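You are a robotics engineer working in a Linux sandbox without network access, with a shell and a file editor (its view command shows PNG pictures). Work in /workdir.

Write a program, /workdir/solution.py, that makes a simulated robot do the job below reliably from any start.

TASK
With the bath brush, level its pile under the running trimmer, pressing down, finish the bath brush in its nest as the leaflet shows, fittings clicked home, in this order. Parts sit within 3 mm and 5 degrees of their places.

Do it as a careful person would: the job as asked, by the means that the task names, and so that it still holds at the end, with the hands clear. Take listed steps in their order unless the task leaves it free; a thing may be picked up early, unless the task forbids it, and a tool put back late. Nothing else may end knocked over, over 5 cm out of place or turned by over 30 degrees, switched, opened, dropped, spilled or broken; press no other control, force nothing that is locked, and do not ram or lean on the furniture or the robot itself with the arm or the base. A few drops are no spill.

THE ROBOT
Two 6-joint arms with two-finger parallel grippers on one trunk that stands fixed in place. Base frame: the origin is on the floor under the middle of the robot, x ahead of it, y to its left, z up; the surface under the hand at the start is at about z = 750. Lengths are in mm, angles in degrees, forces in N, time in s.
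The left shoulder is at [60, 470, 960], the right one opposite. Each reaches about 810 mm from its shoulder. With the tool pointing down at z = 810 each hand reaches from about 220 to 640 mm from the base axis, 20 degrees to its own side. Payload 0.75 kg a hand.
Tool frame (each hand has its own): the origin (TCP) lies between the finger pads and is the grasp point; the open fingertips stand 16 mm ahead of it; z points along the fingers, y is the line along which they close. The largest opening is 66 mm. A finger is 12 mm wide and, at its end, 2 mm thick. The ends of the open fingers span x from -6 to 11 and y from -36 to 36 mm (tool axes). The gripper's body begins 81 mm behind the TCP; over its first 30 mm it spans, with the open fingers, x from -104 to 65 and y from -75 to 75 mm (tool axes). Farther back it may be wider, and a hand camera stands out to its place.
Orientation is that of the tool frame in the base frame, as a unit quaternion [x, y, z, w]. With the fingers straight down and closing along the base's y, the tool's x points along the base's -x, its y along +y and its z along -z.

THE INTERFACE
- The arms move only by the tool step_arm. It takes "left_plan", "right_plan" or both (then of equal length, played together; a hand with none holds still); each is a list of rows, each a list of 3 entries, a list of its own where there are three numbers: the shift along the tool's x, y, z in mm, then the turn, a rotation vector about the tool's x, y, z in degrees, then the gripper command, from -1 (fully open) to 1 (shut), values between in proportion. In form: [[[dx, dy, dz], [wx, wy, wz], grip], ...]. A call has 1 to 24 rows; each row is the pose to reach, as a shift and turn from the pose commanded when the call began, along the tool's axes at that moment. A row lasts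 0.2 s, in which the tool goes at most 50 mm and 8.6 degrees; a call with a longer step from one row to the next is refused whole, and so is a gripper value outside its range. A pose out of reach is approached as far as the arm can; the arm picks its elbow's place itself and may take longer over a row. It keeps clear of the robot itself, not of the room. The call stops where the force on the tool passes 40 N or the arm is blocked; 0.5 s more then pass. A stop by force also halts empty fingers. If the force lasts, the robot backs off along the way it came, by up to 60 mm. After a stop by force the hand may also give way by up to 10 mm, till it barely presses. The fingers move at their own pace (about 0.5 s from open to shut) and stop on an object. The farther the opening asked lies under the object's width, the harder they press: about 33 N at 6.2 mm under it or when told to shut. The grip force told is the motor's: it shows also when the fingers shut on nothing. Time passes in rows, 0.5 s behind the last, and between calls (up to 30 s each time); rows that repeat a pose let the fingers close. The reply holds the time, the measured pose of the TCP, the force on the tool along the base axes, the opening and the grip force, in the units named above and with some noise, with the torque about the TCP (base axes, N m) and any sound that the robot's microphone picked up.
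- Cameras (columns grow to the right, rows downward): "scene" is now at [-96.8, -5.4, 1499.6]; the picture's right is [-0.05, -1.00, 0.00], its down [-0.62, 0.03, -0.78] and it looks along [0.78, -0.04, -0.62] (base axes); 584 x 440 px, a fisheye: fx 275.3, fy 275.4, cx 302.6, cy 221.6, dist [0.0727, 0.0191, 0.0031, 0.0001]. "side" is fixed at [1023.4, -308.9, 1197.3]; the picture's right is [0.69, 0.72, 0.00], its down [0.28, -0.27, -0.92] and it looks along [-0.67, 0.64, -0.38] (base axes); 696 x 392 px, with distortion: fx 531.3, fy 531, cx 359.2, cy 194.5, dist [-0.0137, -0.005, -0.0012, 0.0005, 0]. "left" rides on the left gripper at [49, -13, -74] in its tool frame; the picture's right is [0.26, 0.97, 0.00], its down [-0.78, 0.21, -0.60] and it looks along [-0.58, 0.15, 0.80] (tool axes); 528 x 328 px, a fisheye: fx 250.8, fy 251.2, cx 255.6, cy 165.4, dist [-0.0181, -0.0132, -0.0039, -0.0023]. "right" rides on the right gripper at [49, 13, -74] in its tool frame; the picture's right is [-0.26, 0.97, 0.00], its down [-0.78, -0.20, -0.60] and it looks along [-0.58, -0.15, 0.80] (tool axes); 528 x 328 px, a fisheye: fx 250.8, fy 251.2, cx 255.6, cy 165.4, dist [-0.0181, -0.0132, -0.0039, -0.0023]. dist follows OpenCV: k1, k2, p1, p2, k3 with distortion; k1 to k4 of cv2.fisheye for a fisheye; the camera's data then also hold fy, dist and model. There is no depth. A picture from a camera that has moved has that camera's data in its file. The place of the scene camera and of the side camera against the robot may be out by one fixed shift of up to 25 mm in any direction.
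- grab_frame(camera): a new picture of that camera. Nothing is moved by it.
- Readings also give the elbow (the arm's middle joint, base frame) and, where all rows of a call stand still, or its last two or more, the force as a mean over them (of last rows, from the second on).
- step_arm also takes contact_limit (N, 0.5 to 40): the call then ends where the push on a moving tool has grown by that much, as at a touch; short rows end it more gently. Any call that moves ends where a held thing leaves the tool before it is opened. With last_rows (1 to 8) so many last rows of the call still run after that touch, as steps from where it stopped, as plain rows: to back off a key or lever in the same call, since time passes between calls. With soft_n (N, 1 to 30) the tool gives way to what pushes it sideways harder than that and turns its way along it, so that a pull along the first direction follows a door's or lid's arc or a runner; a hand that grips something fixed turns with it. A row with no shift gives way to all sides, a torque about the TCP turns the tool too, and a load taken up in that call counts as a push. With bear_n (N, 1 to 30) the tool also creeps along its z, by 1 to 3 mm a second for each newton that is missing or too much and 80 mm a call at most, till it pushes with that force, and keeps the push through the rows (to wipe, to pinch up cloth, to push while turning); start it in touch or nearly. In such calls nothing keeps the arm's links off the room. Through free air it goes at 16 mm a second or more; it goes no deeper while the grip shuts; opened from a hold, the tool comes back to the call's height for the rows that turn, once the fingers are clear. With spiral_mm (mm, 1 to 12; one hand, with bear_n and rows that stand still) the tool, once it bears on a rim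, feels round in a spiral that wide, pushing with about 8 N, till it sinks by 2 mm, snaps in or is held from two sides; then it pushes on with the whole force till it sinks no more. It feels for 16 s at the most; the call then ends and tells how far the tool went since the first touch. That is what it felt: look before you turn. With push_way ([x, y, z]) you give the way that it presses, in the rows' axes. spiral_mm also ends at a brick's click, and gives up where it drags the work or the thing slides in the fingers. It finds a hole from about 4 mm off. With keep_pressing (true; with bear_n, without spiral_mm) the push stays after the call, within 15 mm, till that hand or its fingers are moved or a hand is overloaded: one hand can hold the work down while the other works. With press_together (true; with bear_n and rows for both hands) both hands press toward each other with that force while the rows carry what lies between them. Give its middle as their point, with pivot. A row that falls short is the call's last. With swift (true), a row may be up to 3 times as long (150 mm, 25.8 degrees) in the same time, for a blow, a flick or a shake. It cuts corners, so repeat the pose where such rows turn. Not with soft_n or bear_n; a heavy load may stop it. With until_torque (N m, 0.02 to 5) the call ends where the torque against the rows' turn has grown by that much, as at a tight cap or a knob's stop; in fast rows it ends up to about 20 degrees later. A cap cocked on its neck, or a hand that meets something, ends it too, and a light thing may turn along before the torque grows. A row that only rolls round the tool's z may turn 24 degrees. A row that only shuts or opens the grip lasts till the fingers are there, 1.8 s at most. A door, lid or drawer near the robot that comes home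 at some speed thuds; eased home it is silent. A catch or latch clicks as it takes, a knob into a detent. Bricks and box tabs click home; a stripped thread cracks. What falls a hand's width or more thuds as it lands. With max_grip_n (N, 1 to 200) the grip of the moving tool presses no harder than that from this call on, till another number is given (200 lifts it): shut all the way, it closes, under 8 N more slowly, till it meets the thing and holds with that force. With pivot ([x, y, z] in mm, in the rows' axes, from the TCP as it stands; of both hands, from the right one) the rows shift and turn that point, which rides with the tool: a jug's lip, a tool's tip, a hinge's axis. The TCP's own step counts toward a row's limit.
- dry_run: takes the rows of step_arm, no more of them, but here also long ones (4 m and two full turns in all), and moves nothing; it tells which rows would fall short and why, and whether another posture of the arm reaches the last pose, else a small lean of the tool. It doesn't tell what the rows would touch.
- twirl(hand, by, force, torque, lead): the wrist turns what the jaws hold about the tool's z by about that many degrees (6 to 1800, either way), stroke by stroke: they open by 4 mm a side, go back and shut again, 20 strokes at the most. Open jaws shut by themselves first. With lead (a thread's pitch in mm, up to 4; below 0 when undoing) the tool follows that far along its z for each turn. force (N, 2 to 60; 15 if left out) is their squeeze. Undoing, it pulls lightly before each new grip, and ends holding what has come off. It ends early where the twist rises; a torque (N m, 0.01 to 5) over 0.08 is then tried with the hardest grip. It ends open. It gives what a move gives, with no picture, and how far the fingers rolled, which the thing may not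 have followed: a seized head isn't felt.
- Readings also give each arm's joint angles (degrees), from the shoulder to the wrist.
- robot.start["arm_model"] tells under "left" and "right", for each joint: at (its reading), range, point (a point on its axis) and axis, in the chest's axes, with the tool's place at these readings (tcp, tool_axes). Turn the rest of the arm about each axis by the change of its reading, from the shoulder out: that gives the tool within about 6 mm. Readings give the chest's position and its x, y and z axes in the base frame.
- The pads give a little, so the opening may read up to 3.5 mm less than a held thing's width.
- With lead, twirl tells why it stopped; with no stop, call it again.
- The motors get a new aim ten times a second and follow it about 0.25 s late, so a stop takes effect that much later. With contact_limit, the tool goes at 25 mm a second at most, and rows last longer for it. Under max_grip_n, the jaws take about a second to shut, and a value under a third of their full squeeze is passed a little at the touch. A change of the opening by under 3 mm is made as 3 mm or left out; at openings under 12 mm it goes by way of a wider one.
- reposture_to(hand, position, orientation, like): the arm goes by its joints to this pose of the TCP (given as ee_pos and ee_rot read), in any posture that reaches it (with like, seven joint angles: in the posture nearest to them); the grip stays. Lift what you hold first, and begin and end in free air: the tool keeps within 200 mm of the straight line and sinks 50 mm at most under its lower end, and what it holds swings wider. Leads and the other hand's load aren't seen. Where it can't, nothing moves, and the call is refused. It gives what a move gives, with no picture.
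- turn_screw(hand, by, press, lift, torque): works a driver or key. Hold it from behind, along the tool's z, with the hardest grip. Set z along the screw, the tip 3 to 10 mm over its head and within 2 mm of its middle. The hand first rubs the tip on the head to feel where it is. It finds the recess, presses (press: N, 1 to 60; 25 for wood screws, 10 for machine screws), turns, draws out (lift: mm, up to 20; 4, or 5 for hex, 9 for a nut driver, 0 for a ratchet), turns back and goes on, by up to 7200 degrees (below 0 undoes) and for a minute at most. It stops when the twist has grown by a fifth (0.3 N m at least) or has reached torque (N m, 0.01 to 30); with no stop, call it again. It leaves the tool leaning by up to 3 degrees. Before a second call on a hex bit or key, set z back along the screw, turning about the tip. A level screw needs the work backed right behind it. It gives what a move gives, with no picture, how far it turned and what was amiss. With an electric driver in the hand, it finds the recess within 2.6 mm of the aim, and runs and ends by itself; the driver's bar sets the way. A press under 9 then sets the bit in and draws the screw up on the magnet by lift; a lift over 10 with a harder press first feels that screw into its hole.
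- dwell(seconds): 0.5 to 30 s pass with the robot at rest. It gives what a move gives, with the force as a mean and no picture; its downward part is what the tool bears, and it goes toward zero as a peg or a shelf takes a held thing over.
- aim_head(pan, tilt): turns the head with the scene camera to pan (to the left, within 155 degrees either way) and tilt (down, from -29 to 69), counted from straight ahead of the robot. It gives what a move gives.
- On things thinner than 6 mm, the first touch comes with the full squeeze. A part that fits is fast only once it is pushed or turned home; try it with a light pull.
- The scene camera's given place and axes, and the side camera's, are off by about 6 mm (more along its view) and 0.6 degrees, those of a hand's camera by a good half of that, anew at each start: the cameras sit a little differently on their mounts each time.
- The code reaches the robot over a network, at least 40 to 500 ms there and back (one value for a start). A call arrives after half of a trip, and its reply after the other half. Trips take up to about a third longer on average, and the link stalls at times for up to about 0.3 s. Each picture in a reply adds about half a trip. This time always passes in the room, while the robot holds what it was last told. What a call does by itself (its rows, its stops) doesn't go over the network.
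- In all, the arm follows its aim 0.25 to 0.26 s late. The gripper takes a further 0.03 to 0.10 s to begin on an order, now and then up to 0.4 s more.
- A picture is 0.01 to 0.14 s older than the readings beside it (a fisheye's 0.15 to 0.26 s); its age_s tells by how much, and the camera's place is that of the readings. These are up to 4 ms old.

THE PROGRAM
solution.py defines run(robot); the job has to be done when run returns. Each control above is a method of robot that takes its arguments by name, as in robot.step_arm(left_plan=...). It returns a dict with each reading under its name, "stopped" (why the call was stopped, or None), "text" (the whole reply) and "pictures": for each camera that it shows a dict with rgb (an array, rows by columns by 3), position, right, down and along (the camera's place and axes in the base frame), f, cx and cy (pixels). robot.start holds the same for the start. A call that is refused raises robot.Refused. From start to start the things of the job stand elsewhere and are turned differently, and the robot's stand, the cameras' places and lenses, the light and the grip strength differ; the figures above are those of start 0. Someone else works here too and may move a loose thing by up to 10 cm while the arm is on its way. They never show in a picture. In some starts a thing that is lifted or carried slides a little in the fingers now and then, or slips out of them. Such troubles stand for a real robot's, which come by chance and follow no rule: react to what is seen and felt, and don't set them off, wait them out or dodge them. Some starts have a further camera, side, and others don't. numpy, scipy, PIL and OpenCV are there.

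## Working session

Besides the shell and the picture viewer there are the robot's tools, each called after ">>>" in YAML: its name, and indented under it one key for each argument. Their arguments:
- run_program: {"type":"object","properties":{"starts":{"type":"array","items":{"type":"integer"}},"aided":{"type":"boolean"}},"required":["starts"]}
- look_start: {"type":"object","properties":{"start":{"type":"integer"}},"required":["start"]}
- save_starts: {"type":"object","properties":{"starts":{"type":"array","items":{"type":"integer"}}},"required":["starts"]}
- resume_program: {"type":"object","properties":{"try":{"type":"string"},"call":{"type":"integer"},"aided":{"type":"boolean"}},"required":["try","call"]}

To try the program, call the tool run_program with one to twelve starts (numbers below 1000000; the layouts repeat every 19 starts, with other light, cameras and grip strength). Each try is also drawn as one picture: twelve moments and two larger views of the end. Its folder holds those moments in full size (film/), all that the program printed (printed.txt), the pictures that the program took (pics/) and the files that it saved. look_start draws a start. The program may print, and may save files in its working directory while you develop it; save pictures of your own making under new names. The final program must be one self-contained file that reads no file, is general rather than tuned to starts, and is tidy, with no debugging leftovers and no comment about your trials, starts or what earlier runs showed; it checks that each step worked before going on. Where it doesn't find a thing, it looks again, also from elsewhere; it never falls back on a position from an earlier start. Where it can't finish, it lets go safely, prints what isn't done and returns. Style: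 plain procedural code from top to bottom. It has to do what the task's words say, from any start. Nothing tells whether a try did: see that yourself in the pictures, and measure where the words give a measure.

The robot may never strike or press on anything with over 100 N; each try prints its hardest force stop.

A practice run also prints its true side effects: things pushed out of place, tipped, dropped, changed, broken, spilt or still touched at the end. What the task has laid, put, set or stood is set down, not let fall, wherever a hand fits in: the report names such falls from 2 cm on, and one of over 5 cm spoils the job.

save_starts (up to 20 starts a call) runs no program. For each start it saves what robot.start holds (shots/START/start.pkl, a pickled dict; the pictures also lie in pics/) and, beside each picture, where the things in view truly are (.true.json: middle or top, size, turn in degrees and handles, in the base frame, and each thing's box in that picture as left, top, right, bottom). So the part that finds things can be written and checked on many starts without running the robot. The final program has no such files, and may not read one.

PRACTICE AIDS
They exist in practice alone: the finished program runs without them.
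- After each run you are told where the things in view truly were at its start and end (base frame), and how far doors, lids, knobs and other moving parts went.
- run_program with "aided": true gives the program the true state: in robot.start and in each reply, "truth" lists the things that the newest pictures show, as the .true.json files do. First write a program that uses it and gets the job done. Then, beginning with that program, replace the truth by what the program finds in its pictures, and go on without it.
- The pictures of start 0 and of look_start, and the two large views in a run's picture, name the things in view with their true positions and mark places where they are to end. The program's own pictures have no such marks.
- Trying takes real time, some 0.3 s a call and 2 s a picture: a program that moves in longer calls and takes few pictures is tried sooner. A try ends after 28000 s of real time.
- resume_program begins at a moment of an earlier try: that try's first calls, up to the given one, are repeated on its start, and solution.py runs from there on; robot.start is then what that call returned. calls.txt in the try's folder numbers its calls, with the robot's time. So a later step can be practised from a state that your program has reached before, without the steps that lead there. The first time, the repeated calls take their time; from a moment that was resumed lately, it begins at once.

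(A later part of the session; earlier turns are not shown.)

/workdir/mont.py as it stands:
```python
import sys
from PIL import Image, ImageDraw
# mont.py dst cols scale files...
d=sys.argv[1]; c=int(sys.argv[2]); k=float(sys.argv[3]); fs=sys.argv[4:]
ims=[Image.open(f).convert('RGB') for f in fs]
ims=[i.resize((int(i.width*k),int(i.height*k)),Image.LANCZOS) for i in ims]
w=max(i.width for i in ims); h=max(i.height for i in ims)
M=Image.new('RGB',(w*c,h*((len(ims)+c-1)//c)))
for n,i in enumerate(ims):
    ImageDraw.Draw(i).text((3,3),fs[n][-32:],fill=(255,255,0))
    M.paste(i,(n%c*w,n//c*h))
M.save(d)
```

```bash
cd /workdir && cat src/p3_move.py src/p4_start.py src/p5_job.py
```

```text
# ---------------------------------------------------------------- the arms

UPPER, FORE, WRIST, KINK = 305.85, 300.0, 199.7, 11.23
LOW = np.array([-170, -95, 22, -165, 7, -170.0])
HIGH = np.array([170, 70, 165, 165, 122, 170.0])
STIFF = np.array([43, 265, 227, 10.6, 37, 10.4]) * 1000 * RAD  # N mm for each degree off the command
STICK = np.array([0.31, 0.45, 0.5, 0.13, 0.1, 0.25])  # degrees that friction holds a joint back
TIP = 13.0  # the fingertips, ahead of the TCP


def arm(h, q):
    """The tool in the axes of the shoulder, for one set of joint angles or many."""
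    q, s = np.moveaxis(q, -1, 0), SIDE[h]
    return (turn('ZY', s * q[0], q[1] + KINK) @ frame((0, 0, UPPER)) @ turn('Y', q[2] - KINK) @ frame((0, 0, FORE))
            @ turn('ZYZ', s * q[3], q[4], s * q[5]) @ frame((0, 0, WRIST)))


def jacobian(h, q):
    return np.array([gap(T) for T in inv(arm(h, q)) @ arm(h, q + np.eye(6) / 100)]).T * 100


def misreading(h):
    return S['x'][S['nodes'][h + ' joints']['at']]


def hand_at(h, q):
    """Where the hand truly is when its joints read q."""
    return world(h + ' shoulder') @ arm(h, q + misreading(h)) @ between(h + ' joints', h)


def joints_for(h, T):
    """What the joints have to read for the hand to be truly at T (one pose or many)."""
    T = inv(world(h + ' shoulder')) @ T @ between(h, h + ' joints')
    x, y, z = np.moveaxis(T[..., :3, 3] - WRIST * T[..., :3, 2], -1, 0)
    d = np.clip(np.sqrt(x * x + y * y + z * z), 10, UPPER + FORE - 1e-3)
    waist, slope = heading((x, y)), heading((z, np.hypot(x, y)))
    u = np.arccos((UPPER ** 2 + d * d - FORE ** 2) / (2 * UPPER * d)) / RAD
    f = np.arccos((FORE ** 2 + d * d - UPPER ** 2) / (2 * FORE * d)) / RAD
    M, s = inv(turn('ZY', waist, slope + f)) @ T, SIDE[h]
    q = [s * waist, slope - u - KINK, u + f + KINK, s * heading((M[..., 0, 2], M[..., 1, 2])),
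         lean(M), s * heading((-M[..., 2, 0], M[..., 2, 1]))]
    return np.stack(q, -1) - misreading(h)


def strain(q):
    """By how many degrees the joints lie outside their working range."""
    return (np.maximum(LOW - q, 0) + np.maximum(q - HIGH, 0)).sum(-1)


def sag(h, q):
    """How far the weight of the arm bends each joint."""
    upper, fore = np.sin((q[1] + KINK) * RAD), np.sin((q[1] + q[2]) * RAD)
    return np.array([0, 0.85 * upper + 0.2 * fore, 0.12 * fore, 0, 0, 0]) + give(h, q, (0, 0, -3), (-15, 0, -90))


def give(h, q, force, point):
    """How far the joints yield to a force (room axes) at a point of the tool."""
    f = arm(h, q + misreading(h))[:3, :3].T @ force
    return np.r_[f / RAD, np.cross(point, f)] @ jacobian(h, q + misreading(h)) / STIFF


def note_pose(h, T, q):
    """Take over a reading of the tool's pose; it is finer than the joints' own readings q."""
    J, w = jacobian(h, q), np.array([1, 1, 1, 0.3, 0.3, 0.3])
    miss = gap(inv(S['nodes'][h + ' shoulder']['T'] @ arm(h, q)) @ T)
    q = q + np.linalg.solve(J.T * w @ J + 0.02 * np.eye(6), J.T * w @ miss)
    keep = np.exp(-norm(q - S['q'].get(h, q)) / 60 - 0.01)
    doubt(h, np.sqrt(1 - keep ** 2) * np.array([1, 1, 1, 0.25, 0.25, 0.25]), keep)
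    S['q'][h] = q


def note(reply):
    S['reply'] = reply
    for h in HANDS:
        T = frame(reply[h + '_ee_pos'], Rot.from_quat(reply[h + '_ee_rot']).as_matrix())
        note_pose(h, T, np.delete(reply[h + '_joint angles'], 2))
        for sign, side in (('-', -1), ('+', 1)):
            place(f'{h} finger {sign}', h, flat(y=side * width(h) / 2), (0.1, 0.4, 0.1, 0.2, 0.1, 0.1))


def width(h):
    return S['reply'][h + '_width']


def play(h, commands, **options):
    """Send joint commands, one for each row. False if the arm was stopped."""
    aims = [S['aim'][h]]
    for q in commands:
        step = gap(inv(arm(h, aims[-1])) @ arm(h, q))
        aims += list(np.linspace(aims[-1], q, 2 + int(max(norm(step[:3]) / 48, norm(step[3:]) / 8.3)))[1:])
    for i in range(0, len(aims) - 1, 24):
        poses = arm(h, np.array(aims[i:i + 25]))
        rows = [[d[:3].tolist(), d[3:].tolist(), S['grip'][h]] for d in map(gap, inv(poses[0]) @ poses[1:])]
        note(S['robot'].step_arm(**{h + '_plan': rows}, **options))
        if S['reply']['stopped'] or 'out of reach' in S['reply']['text']:
            S['aim'][h] = S['q'][h]
            return False
    S['aim'][h] = aims[-1]
    return True


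def paced(h, path, speed):
    """A joint path cut into rows that start and end softly; speed is a share of the fastest."""
    T = arm(h, path)
    turned = Rot.from_matrix((inv(T[:-1]) @ T[1:])[:, :3, :3]).magnitude() / RAD
    step = np.max([norm(np.diff(T[:, :3, 3], axis=0), axis=1) / 42, turned / 7.5,
                   abs(np.diff(path, axis=0)).max(1) / 9], axis=0)
    done = np.r_[0, np.cumsum(step / speed + 1e-6)]
    pace = np.ones(1) if done[-1] < 0.5 else np.r_[0.5, np.ones(int(done[-1] - 0.25)), 0.55, 0.2]
    at = np.cumsum(pace) / pace.sum() * done[-1]
    return np.stack([np.interp(at, done, joint) for joint in path.T], 1)


def drive(h, path, speed=1.0, push=None, point=(0, 0, TIP), hold=1):
    """Make the joints read along the path, while the tool pushes with a force (room axes) at a point."""
    last, way, commands = S['q'][h], np.zeros(6), []
    rows = paced(h, np.vstack([last, path]), speed)
    S['lag'][h] *= np.exp(-abs(rows[-1] - last) / 30)
    for q in rows:
        moved = abs(q - last) > 0.05
        way, last = np.where(moved, np.sign(q - last), way), np.where(moved, q, last)
        command = q - sag(h, q) - S['lag'][h] + STICK * way
        commands.append(command if push is None else command + give(h, q, push, point))
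    free = play(h, commands + [commands[-1]] * hold)
    if free and push is None:
        S['lag'][h] = np.clip(S['lag'][h] + (S['q'][h] - rows[-1]) * abs(way), -1.2, 1.2)
    return free


def line(h, *poses):
    """The joint path that takes the hand straight from pose to pose."""
    start, steps = world(h), []
    for T in poses:
        steps += [start @ nudge(gap(inv(start) @ T) * t) for t in np.linspace(0.1, 1, 10)]
        start = T
    path = joints_for(h, np.array(steps))
    if strain(path).max() > strain(S['q'][h]) + 5:
        raise Trouble(f'the {h} arm cannot reach')
    return path


def settle(h, T, within=0.6, tries=4):
    """Correct the hand till it stands at T."""
    for _ in range(tries):
        miss = gap(inv(T @ up(TIP)) @ world(h) @ up(TIP))
        if norm(miss * (1, 1, 0.7, 0.5, 0.5, 0.5)) < within:
            break
        drive(h, line(h, T), 0.3)


def jaws(h, opening, **options):
    """Open or shut the fingers, with no push left on the arm."""
    S['grip'][h] = float(np.clip(1 - opening / 33, -1, 1))
    q = S['q'][h]
    play(h, [q - sag(h, q) - S['lag'][h]] * 3, **options)


# ---------------------------------------------------------------- keeping clear

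FINGER_BALLS = np.array([[5, 1, 9, 3], [0, 1, 9, 3], [6, 3, -1, 4], [-3, 3, -1, 4], [7, 7, -13, 6], [-6, 6, -13, 6],
                         [8, 11, -27, 8], [-9, 9, -27, 8], [10, 15, -44, 12], [-13, 13, -44, 11],
                         [13, 15, -58, 13], [-15, 15, -58, 13], [0, 15, -75, 20]], float)
BODY_BALLS = np.array([[0, y, -97, 23] for y in (-58, -30, 0, 30, 58)] + [[0, 0, z, 36] for z in (-130, -165, -200)]
                      + [[-83, 0, -104, 31], [-50, 0, -125, 22]], float)
PART_BALLS = {'brush': [[x, y, z, 14] for z in (14, 33) for x, y, _ in ring(31, 0, n=8)]
                       + [[x, y, 9, 9] for x in range(57, 196, 26) for y in (-8, 8)],
              'grip': [[x, y, 5.5, 5.5] for x in (-36, 0, 36) for y in (-7, 7)]}


def held(h):
    return next((name for name in LAID_OUT if S['nodes'].get(name, {}).get('parent') == h), None)


def obstacles(without=()):
    """The faces of all bulk in the room, ten for each body."""
    bodies = []
    for name in ['room'] + S['shown']:
        if name not in without and not any(rides_on(name, h) for h in HANDS):
            back = inv(world(name))
            bodies += [np.resize(part['planes'], (10, 4)) @ back for part in BULK[kind(name)]]
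    return np.float32(bodies).transpose(1, 0, 2)


def hand_balls(h, opening, name=None, T=None):
    """Balls (x, y, z, radius) that fill the hand, and the part that it holds at T."""
    one = FINGER_BALLS + (0, opening / 2, 0, 0)
    balls = [BODY_BALLS, one, one * (1, -1, 1, 1), [[49, 13 * SIDE[h], -74, 22]]]
    if name:
        part = np.array(PART_BALLS.get(name, [[0, 0, 4, 4]]), float)
        balls.append(np.c_[put(T, part[:, :3]), part[:, 3]])
    return np.vstack(balls)


def clearance(h, q, balls, faces):
    """The least room round the hand and forearm, for each of many sets of joint angles."""
    T, true = hand_at(h, q), q + misreading(h)
    elbow = (world(h + ' shoulder') @ turn('ZY', SIDE[h] * true[:, 0], true[:, 1] + KINK)) @ (0, 0, UPPER, 1)
    t = np.linspace(0, 0.9, 10)
    fore = elbow[..., None] * (1 - t) + (T @ (0, 0, -WRIST, 1))[..., None] * t
    P = np.concatenate([T @ np.c_[balls[:, :3], np.ones(len(balls))].T, fore], 2)
    P = np.float32(P.transpose(1, 0, 2).reshape(4, -1))
    outside = faces[0] @ P
    for face in faces[1:]:
        np.maximum(outside, face @ P, out=outside)
    return (outside.min(0).reshape(len(q), -1) - np.r_[balls[:, 3], 34, np.full(9, 25)]).min(1)


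def route(h, start, goal):
    """A joint path, bent as far as is needed to keep clear of the room."""
    name, t = held(h), np.linspace(0, 1, 25)
    opening = max(width(h), 33 * (1 - S['grip'][h]))
    balls, faces = hand_balls(h, opening, name, name and local(name)), obstacles()
    straight = np.linspace(start, goal, len(t))
    waves = np.sin(np.pi * np.outer(t, (1, 2, 3))) / (1, 2, 3)
    ends = clearance(h, straight[[0, -1]], balls, faces)
    climb = min(150, norm(goal - start))
    wanted = np.minimum(25, np.minimum(ends[0] + climb * t, ends[1] + climb * (1 - t)) - 2)
    bends = np.zeros((1, 3, 6))
    for k in range(14):
        paths = straight + waves @ bends
        short = np.maximum(wanted - clearance(h, paths.reshape(-1, 6), balls, faces).reshape(-1, len(t)), 0)
        cost = norm(np.diff(paths, axis=1), axis=2).sum(1) + (short ** 2).sum(1) / 3 + 10 * strain(paths).sum(1)
        order = np.argsort(cost)[:5]
        if short[order[0]].max() < 5 and (k == 0 or k > 4):
            break
        fresh = S['rng'].normal(size=(45, 3, 6)) * (1, 1, 1, 0.5, 1, 0.5) * (2 + climb / 12) * 0.85 ** k
        bends = np.vstack([bends[order], S['rng'].choice(bends[order], 45) + fresh])
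    if (wanted - short[order[0]]).min() < min(3, ends.min() - 5):
        raise Trouble(f'no free way for the {h} arm')
    return paths[order[0]]


def travel(h, T, speed=1.0, rise=0):
    """Go to a pose through free air, after rising straight up by so much."""
    first = line(h, up(rise) @ world(h)) if rise else S['q'][h][None]
    goal = joints_for(h, T)
    if strain(goal) > 4:
        raise Trouble(f'the {h} arm cannot reach')
    if not drive(h, np.vstack([first, route(h, first[-1], goal)]), speed):
        raise Trouble(f'the {h} arm was stopped on its way')


# ---------------------------------------------------------------- the first look round

REST = np.array([75, -30, 108, 0, 95, 30.0])


def wake(robot):
    """Start the filter, and draw both arms back out of the picture."""
    S.update(robot=robot, nodes={}, x=np.zeros(0), cov=np.zeros((0, 0)), shown=[], q={}, aim={},
             grip=dict.fromkeys(HANDS, -1.0), lag={h: np.zeros(6) for h in HANDS}, rng=np.random.default_rng(0))
    start = robot.start
    place('scene camera', 'room', camera_pose(start['pictures']['scene']), (14, 14, 14, 0.5, 0.5, 0.5))
    for h in HANDS:
        tool = frame(start[h + '_ee_pos'], Rot.from_quat(start[h + '_ee_rot']).as_matrix())
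        place(h + ' shoulder', 'room', flat(60, -470 * SIDE[h], 960), (2, 2, 2, 0.2, 0.2, 0))
        place(h + ' joints', h + ' shoulder', None, (1.3, 1.5, 2.5, 2.8, 2.5, 3))
        place(h + ' flange', h + ' joints', np.eye(4), (1.5, 1.5, 2, 0.3, 0.3, 0))
        place(h, h + ' flange', np.eye(4), (1, 1, 1, 0.25, 0.25, 0.25))
        place(h + ' camera', h, inv(tool) @ camera_pose(start['pictures'][h]), (1.4, 1.4, 3.5, 0.3, 0.3, 0.3))
    note(start)
    for h in HANDS:
        # The joints' errors largely cancel at the fingertips.
        J = (adjoint(inv(world(h))) @ twists(h))[:3]
        S['cov'] -= S['cov'] @ J.T @ inv(J @ S['cov'] @ J.T + 50 * np.eye(3)) @ J @ S['cov']
        S['aim'][h] = S['q'][h] - (0, 10, 0, 0, 0, 0)
        T = hand_at(h, S['aim'][h])
        note(robot.reposture_to(hand=h, position=T[:3, 3].tolist(), like=list(start[h + '_joint angles']),
                                orientation=Rot.from_matrix(T[:3, :3]).as_quat().tolist()))
        drive(h, np.linspace(S['q'][h], REST, 20), hold=0)


def rest(h):
    if abs(S['q'][h] - REST).max() > 5:
        travel(h, hand_at(h, REST))


def survey():
    """Find the board, the trimmer and the leaflet with the head's camera."""
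    for pan, tilt in ((12, 44), (0, 52), (28, 40), (-20, 44)):
        note(S['robot'].aim_head(pan=pan, tilt=tilt))
        before, pic = belief(), picture('scene')
        boards = [T @ turn('Z', yaw) for T in patches(pic, 'wood', BOARD_Z) for yaw in (0, 180)]
        if seek(pic, 'board', boards, (15, 15, 0, 0, 0, 3), 0.72) > 0.45:
            trimmers = [flat(*T[:2, 3] - (0, y), TRIMMER_Z)
                        for T in patches(pic, 'green', TRIMMER_Z + 60) for y in (270, 190)]
            if seek(pic, 'trimmer', trimmers, (45, 45, 1, 0.1, 0.1, 4), 0.5, n=2000) > 0.42:
                break
        restore(before)
    else:
        raise Trouble('the board or the trimmer is not to be seen')
    x, y = world('board')[:2, 3]
    beside = flat(x - 95, y + 500, BENCH_Z)
    if seek(pic, 'leaflet', [beside] * 2, (25, 30, 0, 0, 0, 5), 0.5) < 0.25:
        place('leaflet', 'room', beside @ flat(y=-20))
    for name, spot in LAID_OUT.items():
        place(name, 'board', flat(*spot), (1, 1, 0.1, 0.1, 0.1, 1))
    fit(pic, [name for name in S['shown'] if 'finger' not in name])


# ---------------------------------------------------------------- taking and setting down

# Where a part is held, how far up the fingers, how wide it is there, by which step the hand
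# may be turned round it, and by which turn it looks the same again.
GRASP = {'brush': ((78, 0, 10), 6, 34, 180, 360), 'grip': ((0, 0, 8), 4.5, 24, 180, 180),
         'rivet': ((0, 0, 25.3), 5, 12, 15, 15), 'pad': ((0, 0, 15.7), 4.5, 20, 15, 15),
         'eyelet': ((0, 0, 19.9), 5, 18, 15, 15), 'loop': ((0, 0, 24.5), 7, 4, 180, 180)}


def grasp_pose(point, bite, yaw, tilt):
    return flat(*point, yaw) @ turn('Y', 180 - tilt) @ frame((-2.3, 0, bite - TIP))


def awkwardness(h, T, opening, faces):
    """How badly each of many poses suits the arm, and its joint angles."""
    q, balls = joints_for(h, T), hand_balls(h, opening)
    balls[:, 3] += np.clip(-0.15 * balls[:, 2], -3, 14)
    return (20 * strain(q) + 180 - lean(T) + np.maximum(60 - q[:, 2], 0) ** 2 / 15 + 20 * abs(np.sin(q[:, 3] * RAD))
            + 10 * np.maximum(-clearance(h, q, balls, faces), 0) - 8 * T[:, 2, 0]), q


def choose(name, goal):
    """The hand, its grasp, and the turn of the goal that suit both the taking and the putting."""
    point, bite, across, step, alike = GRASP[kind(name)]
    yaw, tilt = (a.ravel() for a in np.meshgrid(np.arange(0, 360, step), np.arange(-40, 41, 8)))
    G, faces, options = grasp_pose(point, bite, yaw, tilt), obstacles([name]), []
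    for h in HANDS:
        (a, qa), (b, qb) = (awkwardness(h, T @ G, across + 16, faces) for T in (world(name), goal))
        cost = 0.6 * a[:, None] + b + 0.08 * abs(qa[:, None] - qb).max(2) + 0.04 * abs(qa - S['q'][h]).max(1)[:, None]
        cost[(tilt[:, None] != tilt) | ((yaw[:, None] - yaw) % alike != 0)] = np.inf
        i, j = np.unravel_index(cost.argmin(), cost.shape)
        options.append((cost[i, j], h, G[i], turn('Z', yaw[j] - yaw[i])))
    return min(options, key=lambda option: option[0])[1:]


def look(h, rough=None):
    if held(h):
        doubt(held(h), (0.3, 0.3, 0.3, 1, 1, 0.3))
    return fit(picture(h), rough=rough)


def other(h):
    return HANDS[h == 'left']


def take(h, name, G):
    across = GRASP[kind(name)][2]
    rest(other(h))
    S['grip'][h] = 1 - (across + 22) / 33
    travel(h, up(45) @ world(name) @ G)
    look(h, 'board')
    drive(h, line(h, up(3) @ world(name) @ G), 0.5)
    look(h)
    settle(h, world(name) @ G, 1.0)
    T = between(h, name)
    jaws(h, 0)
    point = GRASP[kind(name)][0]
    place(name, h, flat(y=-put(T, point)[1]) @ T, (0.6, 0.6, 0.5, 1, 1, 1))
    look(h)


def let_go(h, name, parent):
    place(name, parent, between(parent, name), (1, 1, 1, 1, 1, 1))
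    jaws(h, GRASP[kind(name)][2] + 14)
    drive(h, line(h, up(25) @ world(h)), 0.5)
    look(h)
```

```bash
cd /workdir && cat src/dev.py build.py x1.py x2.py lab.py fake.py
```

```text
# ---------------------------------------------------------------- development only
import pickle, time, traceback, base64, zlib, os
from PIL import Image
np.set_printoptions(precision=1, suppress=True, linewidth=220)
D = dict(n=0, log=[], states={}, pics={})
def say(*a): print(f"[{D['n']} {S.get('reply',{}).get('clock',0):.0f}s]", *a)
def extra(r): return ' | '.join(l[:260] for l in r['text'].split('\n') if l and not l.startswith(('left_','right_','chest','head','clock','stops so far')) and 'joints allow' not in l)
class Spy:
    def __init__(s, robot): s.r = robot; s.start = robot.start; s.Refused = robot.Refused
    def __getattr__(s, k):
        def call(**kw):
            D['states'][D['n']] = zlib.compress(pickle.dumps({a: ({x: y for x, y in b.items() if x != 'pictures'} if a == 'reply' else b) for a, b in S.items() if a != 'robot'}), 1)
            r = getattr(s.r, k)(**kw); D['n'] += 1
            D['log'].append((D['n'], k, kw, {a: b for a, b in r.items() if a != 'pictures'}))
            if k == 'grab_frame': D['pics'][D['n']] = r['pictures'][kw['camera']]
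            elif extra(r): say('   TEXT', extra(r))
            if 'truth' in r: D['truth'] = r['truth']
            return r
        return call
def overlay(pic, tag=''):
    o = outline(pic, S['shown']); off, w = edges(pic, o, 2); k = 2
    im = cv2.resize(np.ascontiguousarray(pic['rgb']), None, fx=k, fy=k, interpolation=cv2.INTER_CUBIC)
    for i, p in enumerate(o['uv']):
        cv2.circle(im, tuple(np.round(((p + .5) * k - .5) * 8).astype(int)), 7, (0, 255, 0) if abs(off[i]) < 1.3 and w[i] > .3 else (255, 0, 255), -1, cv2.LINE_AA, 3)
    Image.fromarray(im).save(f"fit{D['n']:03d}{tag}.jpg", quality=88)
_look = look
def look(h, *a, **k):
    global picture
    keep = picture
    def picture(c): D['pic'] = keep(c); return D['pic']
    try: r = _look(h, *a, **k)
    finally: picture = keep
    overlay(D['pic']); say('look', h[0], ' '.join(f"{k[0] + k[-1]}{v:.2f}" for k, v in r.items() if v > 0), ('held %s' % gap(turn('Y', 180) @ local(held(h)))) if held(h) else '')
    return r
_drive = drive
def drive(h, path, *a, **k):
    r = _drive(h, path, *a, **k); q = np.atleast_2d(path)[-1]
    D['log'].append((D['n'], 'drive', h, q, S['q'][h].copy(), S['aim'][h].copy(), k.get('push')))
    say('drive', h[0], put(world(h), (0, 0, TIP)), 'miss', put(world(h), (0, 0, TIP)) - put(hand_at(h, q), (0, 0, TIP)), 'dq', np.round((S['q'][h] - q) * 100).astype(int), 'F', np.array(S['reply'][h + '_ft_force']), 'w', width(h), 'q', S['q'][h].round().astype(int), *(['push', np.array(k['push'])] if k.get('push') is not None else []))
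    return r
_jaws = jaws
def jaws(h, *a, **k):
    p = put(world(h), (0, 0, TIP)); _jaws(h, *a, **k); say('jaws', a, k, width(h), S['reply'][h + '_finger_force'], 'moved', put(world(h), (0, 0, TIP)) - p)
_seek = seek
def seek(pic, name, *a, **k):
    r = _seek(pic, name, *a, **k); say('seek', name, round(r, 2), gap(world(name)) if name in S['nodes'] else None)
    if name in S['nodes']: overlay(pic)
    return r
_run = globals().get('run')
def run(robot):
    robot = Spy(robot)
    try:
        if 'STATE' in globals():
            S.update(pickle.loads(zlib.decompress(base64.b64decode(STATE))), robot=robot); D['n'] = CALL
        (globals().get('trial') or _run)(robot)
    except Exception: print(traceback.format_exc())
    pickle.dump({k: D[k] for k in ('log', 'states', 'pics')}, open('dev.pkl', 'wb'))
    print(' ' * 3000)
"""build.py [final | trial.py | -] [try call]"""
import sys,glob,pickle,base64
a=sys.argv[1:]
s=''.join(open(f).read() for f in sorted(glob.glob('/workdir/src/p[0-9]*.py')))
if a[:1]==['final']: s=s.rstrip()+'\n'
else:
    s+='\n'+open('/workdir/src/dev.py').read()
    if a and a[0]!='-': s+=open(a[0]).read()
    if len(a)>2: s+=f"\nCALL={a[2]}\nSTATE={base64.b64encode(pickle.load(open(f'/workdir/runs/{a[1]}/dev.pkl','rb'))['states'][int(a[2])])!r}\n"
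compile(s,'solution.py','exec'); open('/workdir/solution.py','w').write(s)
def trial(robot):
    wake(robot); survey()
    name='brush'
    h,G,spin=choose(name,world('board')@NEST); say(h,gap(G)); take(h,name,G)
    T=lambda dz: up(dz)@world('board')@NEST@inv(local(name))
    travel(h,T(16),0.6,rise=30); look(h); settle(h,T(10),0.8); say(gap(inv(NEST)@between('board',name)))
    drive(h,line(h,T(-1)),0.1); let_go(h,name,'board'); say('brush',gap(inv(NEST)@between('board',name)))
    name='grip'; seat=flat(GRIP_X,0,HANDLE_TOP)
    h,G,spin=choose(name,world('brush')@seat); say(h,gap(G)); take(h,name,G)
    T=lambda dz: up(dz)@world('brush')@seat@spin@inv(local(name))
    travel(h,T(16),0.8,rise=30); look(h); drive(h,line(h,T(5)),.3); look(h); settle(h,T(4),0.6); say(gap(inv(seat@spin)@between('brush',name)))
    drive(h,line(h,T(-1)),0.1); say(gap(inv(seat@spin)@between('brush',name)))
    for f in(4,10,16):
        drive(h,S['q'][h],push=(0,0,-f)); say(gap(inv(seat@spin)@between('brush',name)))
    let_go(h,name,'brush'); say('grip',gap(inv(seat@spin)@between('brush',name)))
    name='rivet 1'; seat=flat(GRIP_X-RIVET_PITCH,0,29)
    h,G,spin=choose(name,world('brush')@seat@up(-20)); say(h,gap(G)); take(h,name,G)
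    travel(h,T(16),0.8,rise=30); look(h); drive(h,line(h,T(4)),.3); look(h); settle(h,T(2.5),0.6); say(gap(inv(seat)@between('brush',name)@inv(spin)))
    for dz in(-3,-8,-14,-19):
        drive(h,line(h,T(dz)),0.1); say(gap(inv(seat)@between('brush',name)@inv(spin)))
    look(h)
    for f in(4,8,12,16,20):
        drive(h,S['q'][h],push=(0,0,-f)); say(gap(inv(seat)@between('brush',name)@inv(spin)))
    look(h)
    let_go(h,name,'brush'); say(name,gap(inv(seat)@between('brush',name)@inv(spin)))
    S['robot'].dwell(seconds=0.5)
def trial(robot):
    h='left'; name='rivet 1'; seat=flat(GRIP_X-RIVET_PITCH,0,29); T0=world(h)
    drive(h,line(h,up(25)@T0),.5)
    a=S['q'][h]-sag(h,S['q'][h]); q0=S['q'][h].copy(); f=lambda v:' '.join('%5d'%x for x in np.clip(v*100,-999,999))
    def go(d,n): play(h,[a+d]*n); print(n,f(np.array(d)),'|',f(S['q'][h]-q0-d))
    e=np.array([0,0,0,1,1,0.])
    for k in range(6): go(e*(-1)**k,1)
    for k in range(3): go(-e,2)
    for k in range(6): go(e*(-1)**k,3)
    e=np.array([1,1.5,-3,1,1.5,1.])
    for k in range(6): go(e*(-1)**k,1)
    for k in range(3): go(-e,2)
    for k in range(6): go(e*(-1)**k,3)
    drive(h,line(h,up(4)@T0),.3); look(h); settle(h,T0,1.5); say(gap(inv(seat)@between('brush',name)))
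    note(robot.step_arm(left_plan=[[[0,0,0],[0,0,0],1]]*10,bear_n=14,spiral_mm=4)); say(gap(inv(seat)@between('brush',name)),S['reply']['left_ft_force']); look(h)
import pickle,zlib,glob,sys,time,os
exec(''.join(open(f).read() for f in sorted(glob.glob('/workdir/src/p[0-9]*.py'))))
np.set_printoptions(precision=2,suppress=True,linewidth=220)
def load(t): return pickle.load(open(f'/workdir/runs/{t}/dev.pkl','rb'))
def state(d,n): S.clear(); S.update(pickle.loads(zlib.decompress(d['states'][n])))
"""kinematic stand-in: checks the program for crashes and planning failures, with no vision"""
import pickle,sys,time,json,os
import numpy as np
from b4 import machine
import bundle
src=open('solution.py').read(); os.makedirs('/tmp/fake',exist_ok=True)
for n in map(int,sys.argv[2:]):
    g={}; exec(compile(src,'solution.py','exec'),g); S=g['S']; flat=g['flat']
    class R:
        Refused=RuntimeError
        def __init__(s):
            s.start=pickle.load(open(f'/workdir/shots/{n}/start.pkl','rb')); s.r=dict(s.start,text='')
            s.T={h:g['frame'](s.r[h+'_ee_pos'],g['Rot'].from_quat(s.r[h+'_ee_rot']).as_matrix()) for h in g['HANDS']}
        def set(s,h,T,dt):
            import kin
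            s.T[h]=T; q=kin.ik(h,T[:3,3],T[:3,:3]); assert q is not None
            q=S.pop('want',q); p,M=kin.fk(h,q)
            s.r=dict(s.r,**{h+'_ee_pos':p,h+'_ee_rot':g['Rot'].from_matrix(M).as_quat(),h+'_joint angles':np.insert(q,2,0),'clock':s.r['clock']+dt}); return s.r
        def reposture_to(s,hand,position,orientation,like): return s.set(hand,g['frame'](position,g['Rot'].from_quat(orientation).as_matrix()),1.5)
        def step_arm(s,**kw):
            h='left' if 'left_plan' in kw else 'right'; rows=kw[h+'_plan']; P=[np.eye(4)]+[g['nudge'](np.r_[r[0],r[1]]) for r in rows]; json.dumps(rows)
            for a,b in zip(P,P[1:]):
                d=g['gap'](np.linalg.inv(a)@b); assert np.linalg.norm(d[:3])<=50 and np.linalg.norm(d[3:])<=8.6,d
            s.r[h+'_width']=max(33*(1-rows[-1][2]),S.get('fakew',0))
            return s.set(h,s.T[h]@P[-1],.2*len(rows)+.8)
        def dwell(s,**k): return s.r
    b=bundle.truth(n)['work board']
    def survey():
        g['place']('board','room',flat(*b['centre'][:2],766,b['yaw'])); g['place']('trimmer','room',machine(n)); g['place']('leaflet','room',flat(b['centre'][0]-90,b['centre'][1]+485,750,2))
        for k,v in g['LAID_OUT'].items(): g['place'](k,'board',flat(*v))
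    g['survey']=survey; g['look']=lambda h,*a,**k: dict.fromkeys(S['shown'],.9)
    d0=g['_drive']
    def dr(h,path,*a,**k):
        r=d0(h,path,*a,**k); S['want']=np.atleast_2d(path)[-1]; g['note'](robot.set(h,robot.T[h],0)); return r
    g['_drive']=dr
    if sys.argv[1]=='q': g['drive']=dr; g['jaws']=g['_jaws']
    t0=g['take']
    def take(h,name,*a,**k): S['fakew']=g['GRASP'][g['kind'](name)][2]; return t0(h,name,*a,**k)
    g['take']=take
    robot=R(); os.chdir('/tmp/fake'); t=time.time(); print('== layout',n); g['print']=lambda *a,**k: print(*a,**k) if str(a[0]).strip() else None; g['run'](robot); print('cpu',round(time.time()-t,1),'clock',round(robot.r['clock'])); os.chdir('/workdir')
```

```bash
cd /workdir && ls runs runs/012_start0 runs/011_start0 runs/011_start15 && cat runs/012_start0/printed.txt | tail -12 | cut -c1-400
```

```text
runs:
002_start1
003_start0
004_start9
005_start9
006_start9
007_start9
008_start9
009_start9
010_start0
011_start0
011_start15
012_start0

runs/011_start0:
calls.txt
dev.pkl
film
film.png
fit006.jpg
fit008.jpg
fit010.jpg
fit013.jpg
fit015.jpg
fit023.jpg
fit025.jpg
fit027.jpg
fit033.jpg
fit035.jpg
fit037.jpg
fit045.jpg
fit047.jpg
fit049.jpg
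fit053.jpg
fit055.jpg
fit057.jpg
fit064.jpg
fit070.jpg
fit073.jpg
pics
printed.txt
solution.py

runs/011_start15:
calls.txt
dev.pkl
film
film.png
fit006.jpg
fit008.jpg
fit010.jpg
fit016.jpg
fit018.jpg
fit026.jpg
fit028.jpg
fit030.jpg
fit036.jpg
fit038.jpg
fit040.jpg
fit051.jpg
fit053.jpg
fit055.jpg
fit058.jpg
fit060.jpg
fit062.jpg
fit071.jpg
fit077.jpg
fit080.jpg
pics
printed.txt
solution.py

runs/012_start0:
calls.txt
dev.pkl
film
film.png
fit092.jpg
fit095.jpg
pics
printed.txt
solution.py
3   100   150  -300   100   150   100 |   -24   -22    12   -28    21   -13
3  -100  -150   300  -100  -150  -100 |    23    83   -68    -2    45    23
3   100   150  -300   100   150   100 |   -19   -21    58   -23   -25   -27
3  -100  -150   300  -100  -150  -100 |    32    98   -55    28     8    49
[91 108s] drive l [363.  234.5 825.3] miss [-0.2 -0.9  2.4] dq [ 13 -22 -23   0  46  -3] F [-4.6  4.4  0.7] w 10.8 q [ 36  19 108   5  55  52]
[92 108s] look l l-0.94 l+0.65 bd0.86 lt0.92 bh0.87 gp0.71 r10.42 pd0.88 held [  -2.5   -0.5  -34.1    1.9   -1.5 -135. ]
[93 110s] drive l [362.  235.7 818.4] miss [-1.2  0.3 -0.4] dq [ -1 -10  28  18 -17   4] F [-1.3 -0.6  2. ] w 10.8 q [ 36  20 109   5  54  52]
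[93 110s] [ -0.4  -1.4   1.5  -0.1  -0.3 -30.2]
[94 110s]    TEXT the left tool went since the first touch: [-1.7, 0.4, -23.5] | stopped in row 10 (left hand): it sank and bears again, or is held from two sides; the commanded pose is now the measured one
[94 118s] [  0.7  -1.2 -22.6   0.4  -0.8 -30.1] [1.7, -1.2, 3.2]
[95 118s] look l l-0.75 l+0.61 bd0.56 lt0.87 bh0.91 gp0.48 r10.66 held [  -2.5   -0.5  -33.9    1.8   -1.6 -135. ]
                                                                                                                                                                                                                                                                                                                                                                                                                
```

View /workdir/start0/pics/000_scene.png

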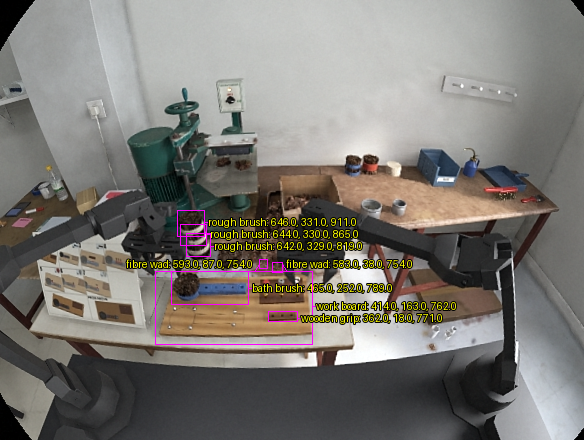

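View /workdir/start0/pics/000_side.png

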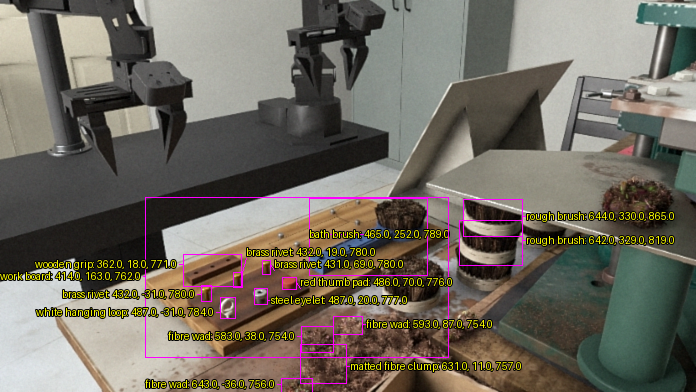

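View /workdir/runs/012_start0/fit095.jpg

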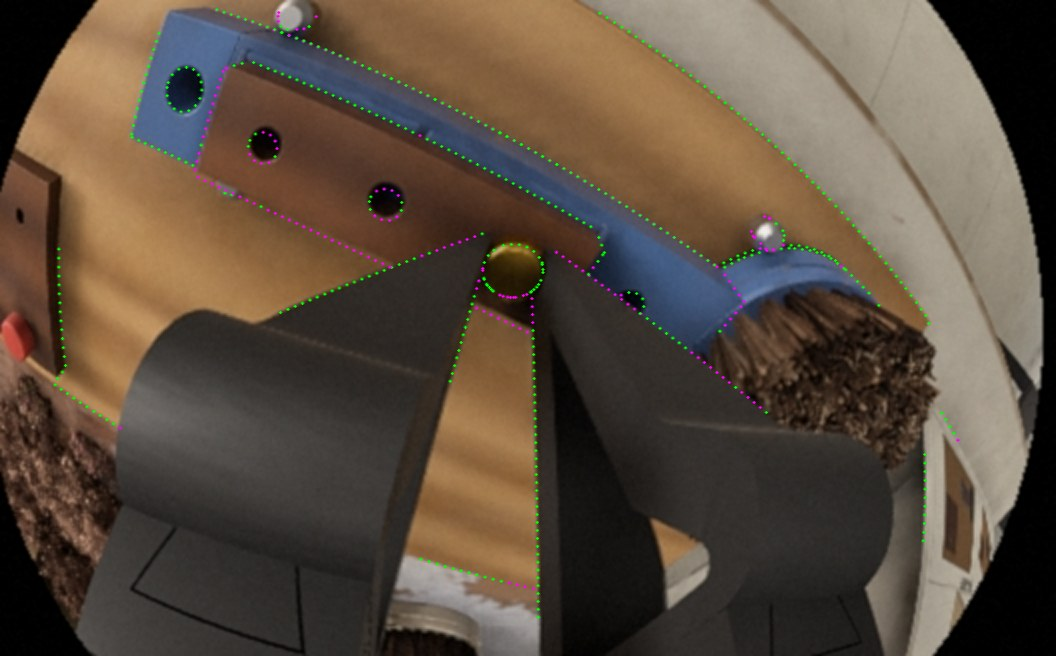

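```bash
cd /workdir && ls runs/003_start0/pics runs/009_start9 runs/008_start9 runs/007_start9; cat runs/009_start9/printed.txt | cut -c1-220 | head -60
```

```text
runs/003_start0/pics:
000_left.json
000_left.png
000_right.json
000_right.png
000_scene.json
000_scene.png
000_side.json
000_side.png
004_left.json
004_left.png
007_left.json
007_left.png
009_left.json
009_left.png
011_left.json
011_left.png
013_left.json
013_left.png
016_left.json
016_left.png
021_left.json
021_left.png
023_left.json
023_left.png
025_left.json
025_left.png
027_left.json
027_left.png
029_side.json
029_side.png
030_scene.json
030_scene.png

runs/007_start9:
calls.txt
film
film.png
pics
printed.txt
solution.py

runs/008_start9:
calls.txt
film
film.png
pics
printed.txt
solution.py

runs/009_start9:
calls.txt
film
film.png
pics
printed.txt
solution.py
repo r t 35.1 p [ 604.6    4.5 1048. ] e [ -0.4  -0.5 -14. ] dq [-0.12  0.69  0.41 -0.37  0.75  0.3 ] F [-3.0, -2.6, 1.9] w 65.9 q [ 36.  42.  52.  45.  26. -49.] 
 l t 36.7 p [ 597.6  167.9 1008.3] e [ -2.4 -12.1   3.3] dq [ 1.07  0.34 -0.86 -0.21 -0.17 -0.13] F [5.9, -7.3, 9.6] w 33.8 q [ 35.  26.  75. -32.  38.  44.] 
    [686.0, 154.0, 1014.0]
 l t 41.2 p [ 503.6  176.3 1000.9] e [ 3.6  1.3 -7.1] dq [-0.35  1.01 -0.22 -0.32 -0.16 -0.37] F [7.0, -4.7, 3.9] w 33.8 q [ 43.  13.  97. -43.  38.  61.] 
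    {'name': 'bath brush', 'centre': [591.0, 165.0, 1014.0], 'size': [238.0, 84.0, 46.0], 'yaw': 174.0, 'tilt': 5, 'foot_top_z': [980.0, 1047.0]}
 l t 46.9 p [ 611.4  173.4 1008.1] e [-4.5 -5.7  2.6] dq [ 0.72 -0.45  0.38 -0.39 -0.09 -0.19] F [-8.9, 3.8, 5.9] w 33.8 q [ 34.  28.  72. -30.  40.  41.] 
 l t 49.0 p [ 629.8  165.7 1007.9] e [-10.2 -14.3   2.9] dq [ 1.6  -0.74  0.82 -0.33 -0.18  0.32] F [-12.6, 4.3, 6.3] w 33.8 q [ 33.  33.  64. -27.  42.  37.] 
    [718.0, 152.0, 1013.0]
 l t 54.2 p [ 503.8  176.8 1000.9] e [ 3.8  1.8 -7.1] dq [-0.4   1.   -0.19 -0.34 -0.16 -0.28] F [6.9, -4.2, 4.2] w 33.8 q [ 42.  13.  97. -43.  38.  61.] 
    {'name': 'bath brush', 'centre': [591.0, 166.0, 1014.0], 'size': [238.0, 84.0, 46.0], 'yaw': 174.0, 'tilt': 5, 'foot_top_z': [980.0, 1047.0]}
 l t 60.0 p [ 608.4  167.5 1007.9] e [ -7.9 -11.2   2.1] dq [ 1.31 -0.4   0.27 -0.18  0.18  0.08] F [-11.5, 5.0, 7.2] w 33.8 q [ 35.  28.  71. -29.  40.  41.] 
 l t 62.6 p [ 645.1  163.1 1008. ] e [ -9.9 -16.9   3. ] dq [ 1.72 -0.41  0.2  -0.01  0.13 -0.24] F [-12.0, 3.1, 6.7] w 33.8 q [ 33.  36.  59. -24.  43.  34.] 
    [733.0, 149.0, 1014.0]
 l t 68.1 p [ 504.   176.7 1001. ] e [ 4.   1.7 -7. ] dq [-0.41  1.03 -0.26 -0.3  -0.14 -0.33] F [7.0, -5.0, 3.6] w 33.8 q [ 42.  13.  97. -43.  38.  61.] 
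    {'name': 'bath brush', 'centre': [591.0, 166.0, 1014.0], 'size': [238.0, 84.0, 46.0], 'yaw': 174.0, 'tilt': 5, 'foot_top_z': [981.0, 1047.0]}
 l t 73.3 p [ 581.5  171.4 1008. ] e [-35.1  -7.    2.1] dq [ 2.96 -4.55  6.27 -2.03  1.37  3.69] F [3.0, -2.9, 2.9] w 33.8 q [ 36.  24.  77. -31.  41.  45.] stops so far: 1, the hardest at 45 N | stopped in row 22 (left
    [670.0, 160.0, 1014.0]
 l t 77.4 p [ 504.3  177.8 1006.9] e [ 4.3  2.8 -1.1] dq [-0.48  0.32 -0.01 -0.85 -0.46  0.3 ] F [7.4, -5.4, 2.0] w 33.8 q [ 42.  13.  96. -41.  39.  59.] stops so far: 1, the hardest at 45 N
    {'name': 'bath brush', 'centre': [593.0, 166.0, 1013.0], 'size': [238.0, 84.0, 46.0], 'yaw': 174.0, 'tilt': 0, 'foot_top_z': [989.0, 1037.0]}
 l t 83.1 p [ 611.9  175.3 1008.5] e [-4.9 -2.9  2.4] dq [ 0.48 -0.92  1.26 -0.42 -0.64  0.55] F [-11.0, 5.8, -1.7] w 33.8 q [ 34.  29.  70. -28.  42.  39.] stops so far: 1, the hardest at 45 N
 l t 87.0 p [ 677.8  167.4 1008.5] e [ -7.2 -12.6   3.5] dq [ 1.17 -0.55  0.42  0.15 -0.11 -0.  ] F [-14.4, 7.4, -1.8] w 33.8 q [ 30.  45.  42. -19.  52.  27.] stops so far: 1, the hardest at 45 N
    [766.0, 156.0, 1013.0]
 l t 93.0 p [ 504.1  177.  1007. ] e [ 4.1  2.  -1. ] dq [-0.41  0.33 -0.03 -0.87 -0.54  0.4 ] F [8.3, -5.4, 1.2] w 33.8 q [ 42.  12.  96. -41.  39.  59.] stops so far: 1, the hardest at 45 N
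    {'name': 'bath brush', 'centre': [592.0, 166.0, 1013.0], 'size': [238.0, 84.0, 46.0], 'yaw': 174.0, 'tilt': 0, 'foot_top_z': [990.0, 1037.0]}
 l t 98.8 p [ 612.8  174.7 1009.1] e [-4.3 -3.2  2.9] dq [ 0.47 -0.77  0.92 -0.32 -0.48  0.41] F [-10.6, 6.6, -1.7] w 33.8 q [ 34.  29.  69. -28.  42.  39.] stops so far: 1, the hardest at 45 N
 l t 103.3 p [ 696.4  173.4 1008.5] e [-3.6 -6.6  3.5] dq [ 0.67 -0.49  0.43 -0.29 -0.22  0.26] F [-15.9, 8.5, -2.1] w 33.8 q [ 29.  51.  31. -18.  56.  24.] stops so far: 1, the hardest at 45 N
    [784.0, 163.0, 1013.0]
 l t 109.7 p [ 504.6  176.9 1006.9] e [ 4.6  1.9 -1.1] dq [-0.42  0.4  -0.05 -1.05 -0.63  0.54] F [7.4, -5.1, 2.2] w 33.8 q [ 42.  13.  96. -41.  39.  59.] stops so far: 1, the hardest at 45 N
    {'name': 'bath brush', 'centre': [593.0, 166.0, 1013.0], 'size': [238.0, 84.0, 46.0], 'yaw': 174.0, 'tilt': 0, 'foot_top_z': [989.0, 1037.0]}
 l t 115.4 p [ 614.2  174.  1008.5] e [-4.1 -3.8  2.2] dq [ 0.54 -0.66  0.87 -0.5  -0.5   0.46] F [-9.0, 5.8, -1.9] w 33.8 q [ 34.  30.  69. -28.  42.  39.] stops so far: 1, the hardest at 45 N
 l t 120.3 p [ 704.4  170.5 1009.3] e [-7.6 -9.5  4.3] dq None F [-9.0, 3.1, 3.1] w 33.8 q [ 29.  59.  15. -16.  64.  21.] stops so far: 1, the hardest at 45 N
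    [790.0, 161.0, 1013.0]
 l t 127.0 p [ 504.8  177.  1007.4] e [ 4.8  2.  -0.6] dq [-0.47  0.4  -0.21 -0.74 -0.5   0.21] F [7.7, -5.0, 1.5] w 33.8 q [ 42.  13.  96. -41.  39.  58.] stops so far: 1, the hardest at 45 N
    {'name': 'bath brush', 'centre': [593.0, 166.0, 1013.0], 'size': [238.0, 84.0, 46.0], 'yaw': 174.0, 'tilt': 0, 'foot_top_z': [990.0, 1036.0]}
 l t 132.7 p [ 614.   175.6 1009. ] e [-4.3 -2.2  2.7] dq [ 0.39 -0.88  1.14 -0.36 -0.56  0.27] F [-9.5, 6.3, -1.9] w 33.8 q [ 34.  29.  69. -27.  42.  39.] stops so far: 1, the hardest at 45 N
 l t 137.2 p [ 704.3  170.4 1009.3] e [-7.7 -9.6  4.3] dq None F [-9.3, 3.1, 2.1] w 33.8 q [ 29.  58.  15. -16.  63.  21.] left hand out of reach, approached as far as the arm can: row 19 (row 19: the arm is stretched; s
    [790.0, 161.0, 1013.0]
 l t 143.8 p [ 500.1  177.3 1007.4] e [ 0.1  2.3 -0.6] dq [-0.06 -0.25  0.73 -1.2  -0.45  0.97] F [8.3, -5.8, 2.7] w 33.8 q [ 43.  12.  96. -41.  39.  59.] stops so far: 1, the hardest at 45 N
    {'name': 'bath brush', 'centre': [589.0, 166.0, 1013.0], 'size': [238.0, 84.0, 46.0], 'yaw': 174.0, 'tilt': 0, 'foot_top_z': [990.0, 1036.0]}
                                                                                                                                                                                                                            
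```

```bash
cd /workdir && python mont.py /tmp/m1.png 3 1 runs/003_start0/pics/004_left.png runs/003_start0/pics/007_left.png runs/003_start0/pics/011_left.png runs/003_start0/pics/021_left.png runs/003_start0/pics/025_left.png runs/003_start0/pics/027_left.png && ls runs/009_start9/pics runs/009_start9/film
```

```text
runs/009_start9/film:
00_34s.png
01_41s.png
02_54s.png
03_60s.png
04_68s.png
05_83s.png
06_88s.png
07_99s.png
08_104s.png
09_115s.png
10_137s.png
11_144s.png

runs/009_start9/pics:
034_right.json
034_right.png
040_right.json
040_right.png
047_right.json
047_right.png
054_right.json
054_right.png
059_right.json
059_right.png
066_right.json
066_right.png
074_right.json
074_right.png
081_right.json
081_right.png
087_right.json
087_right.png
```

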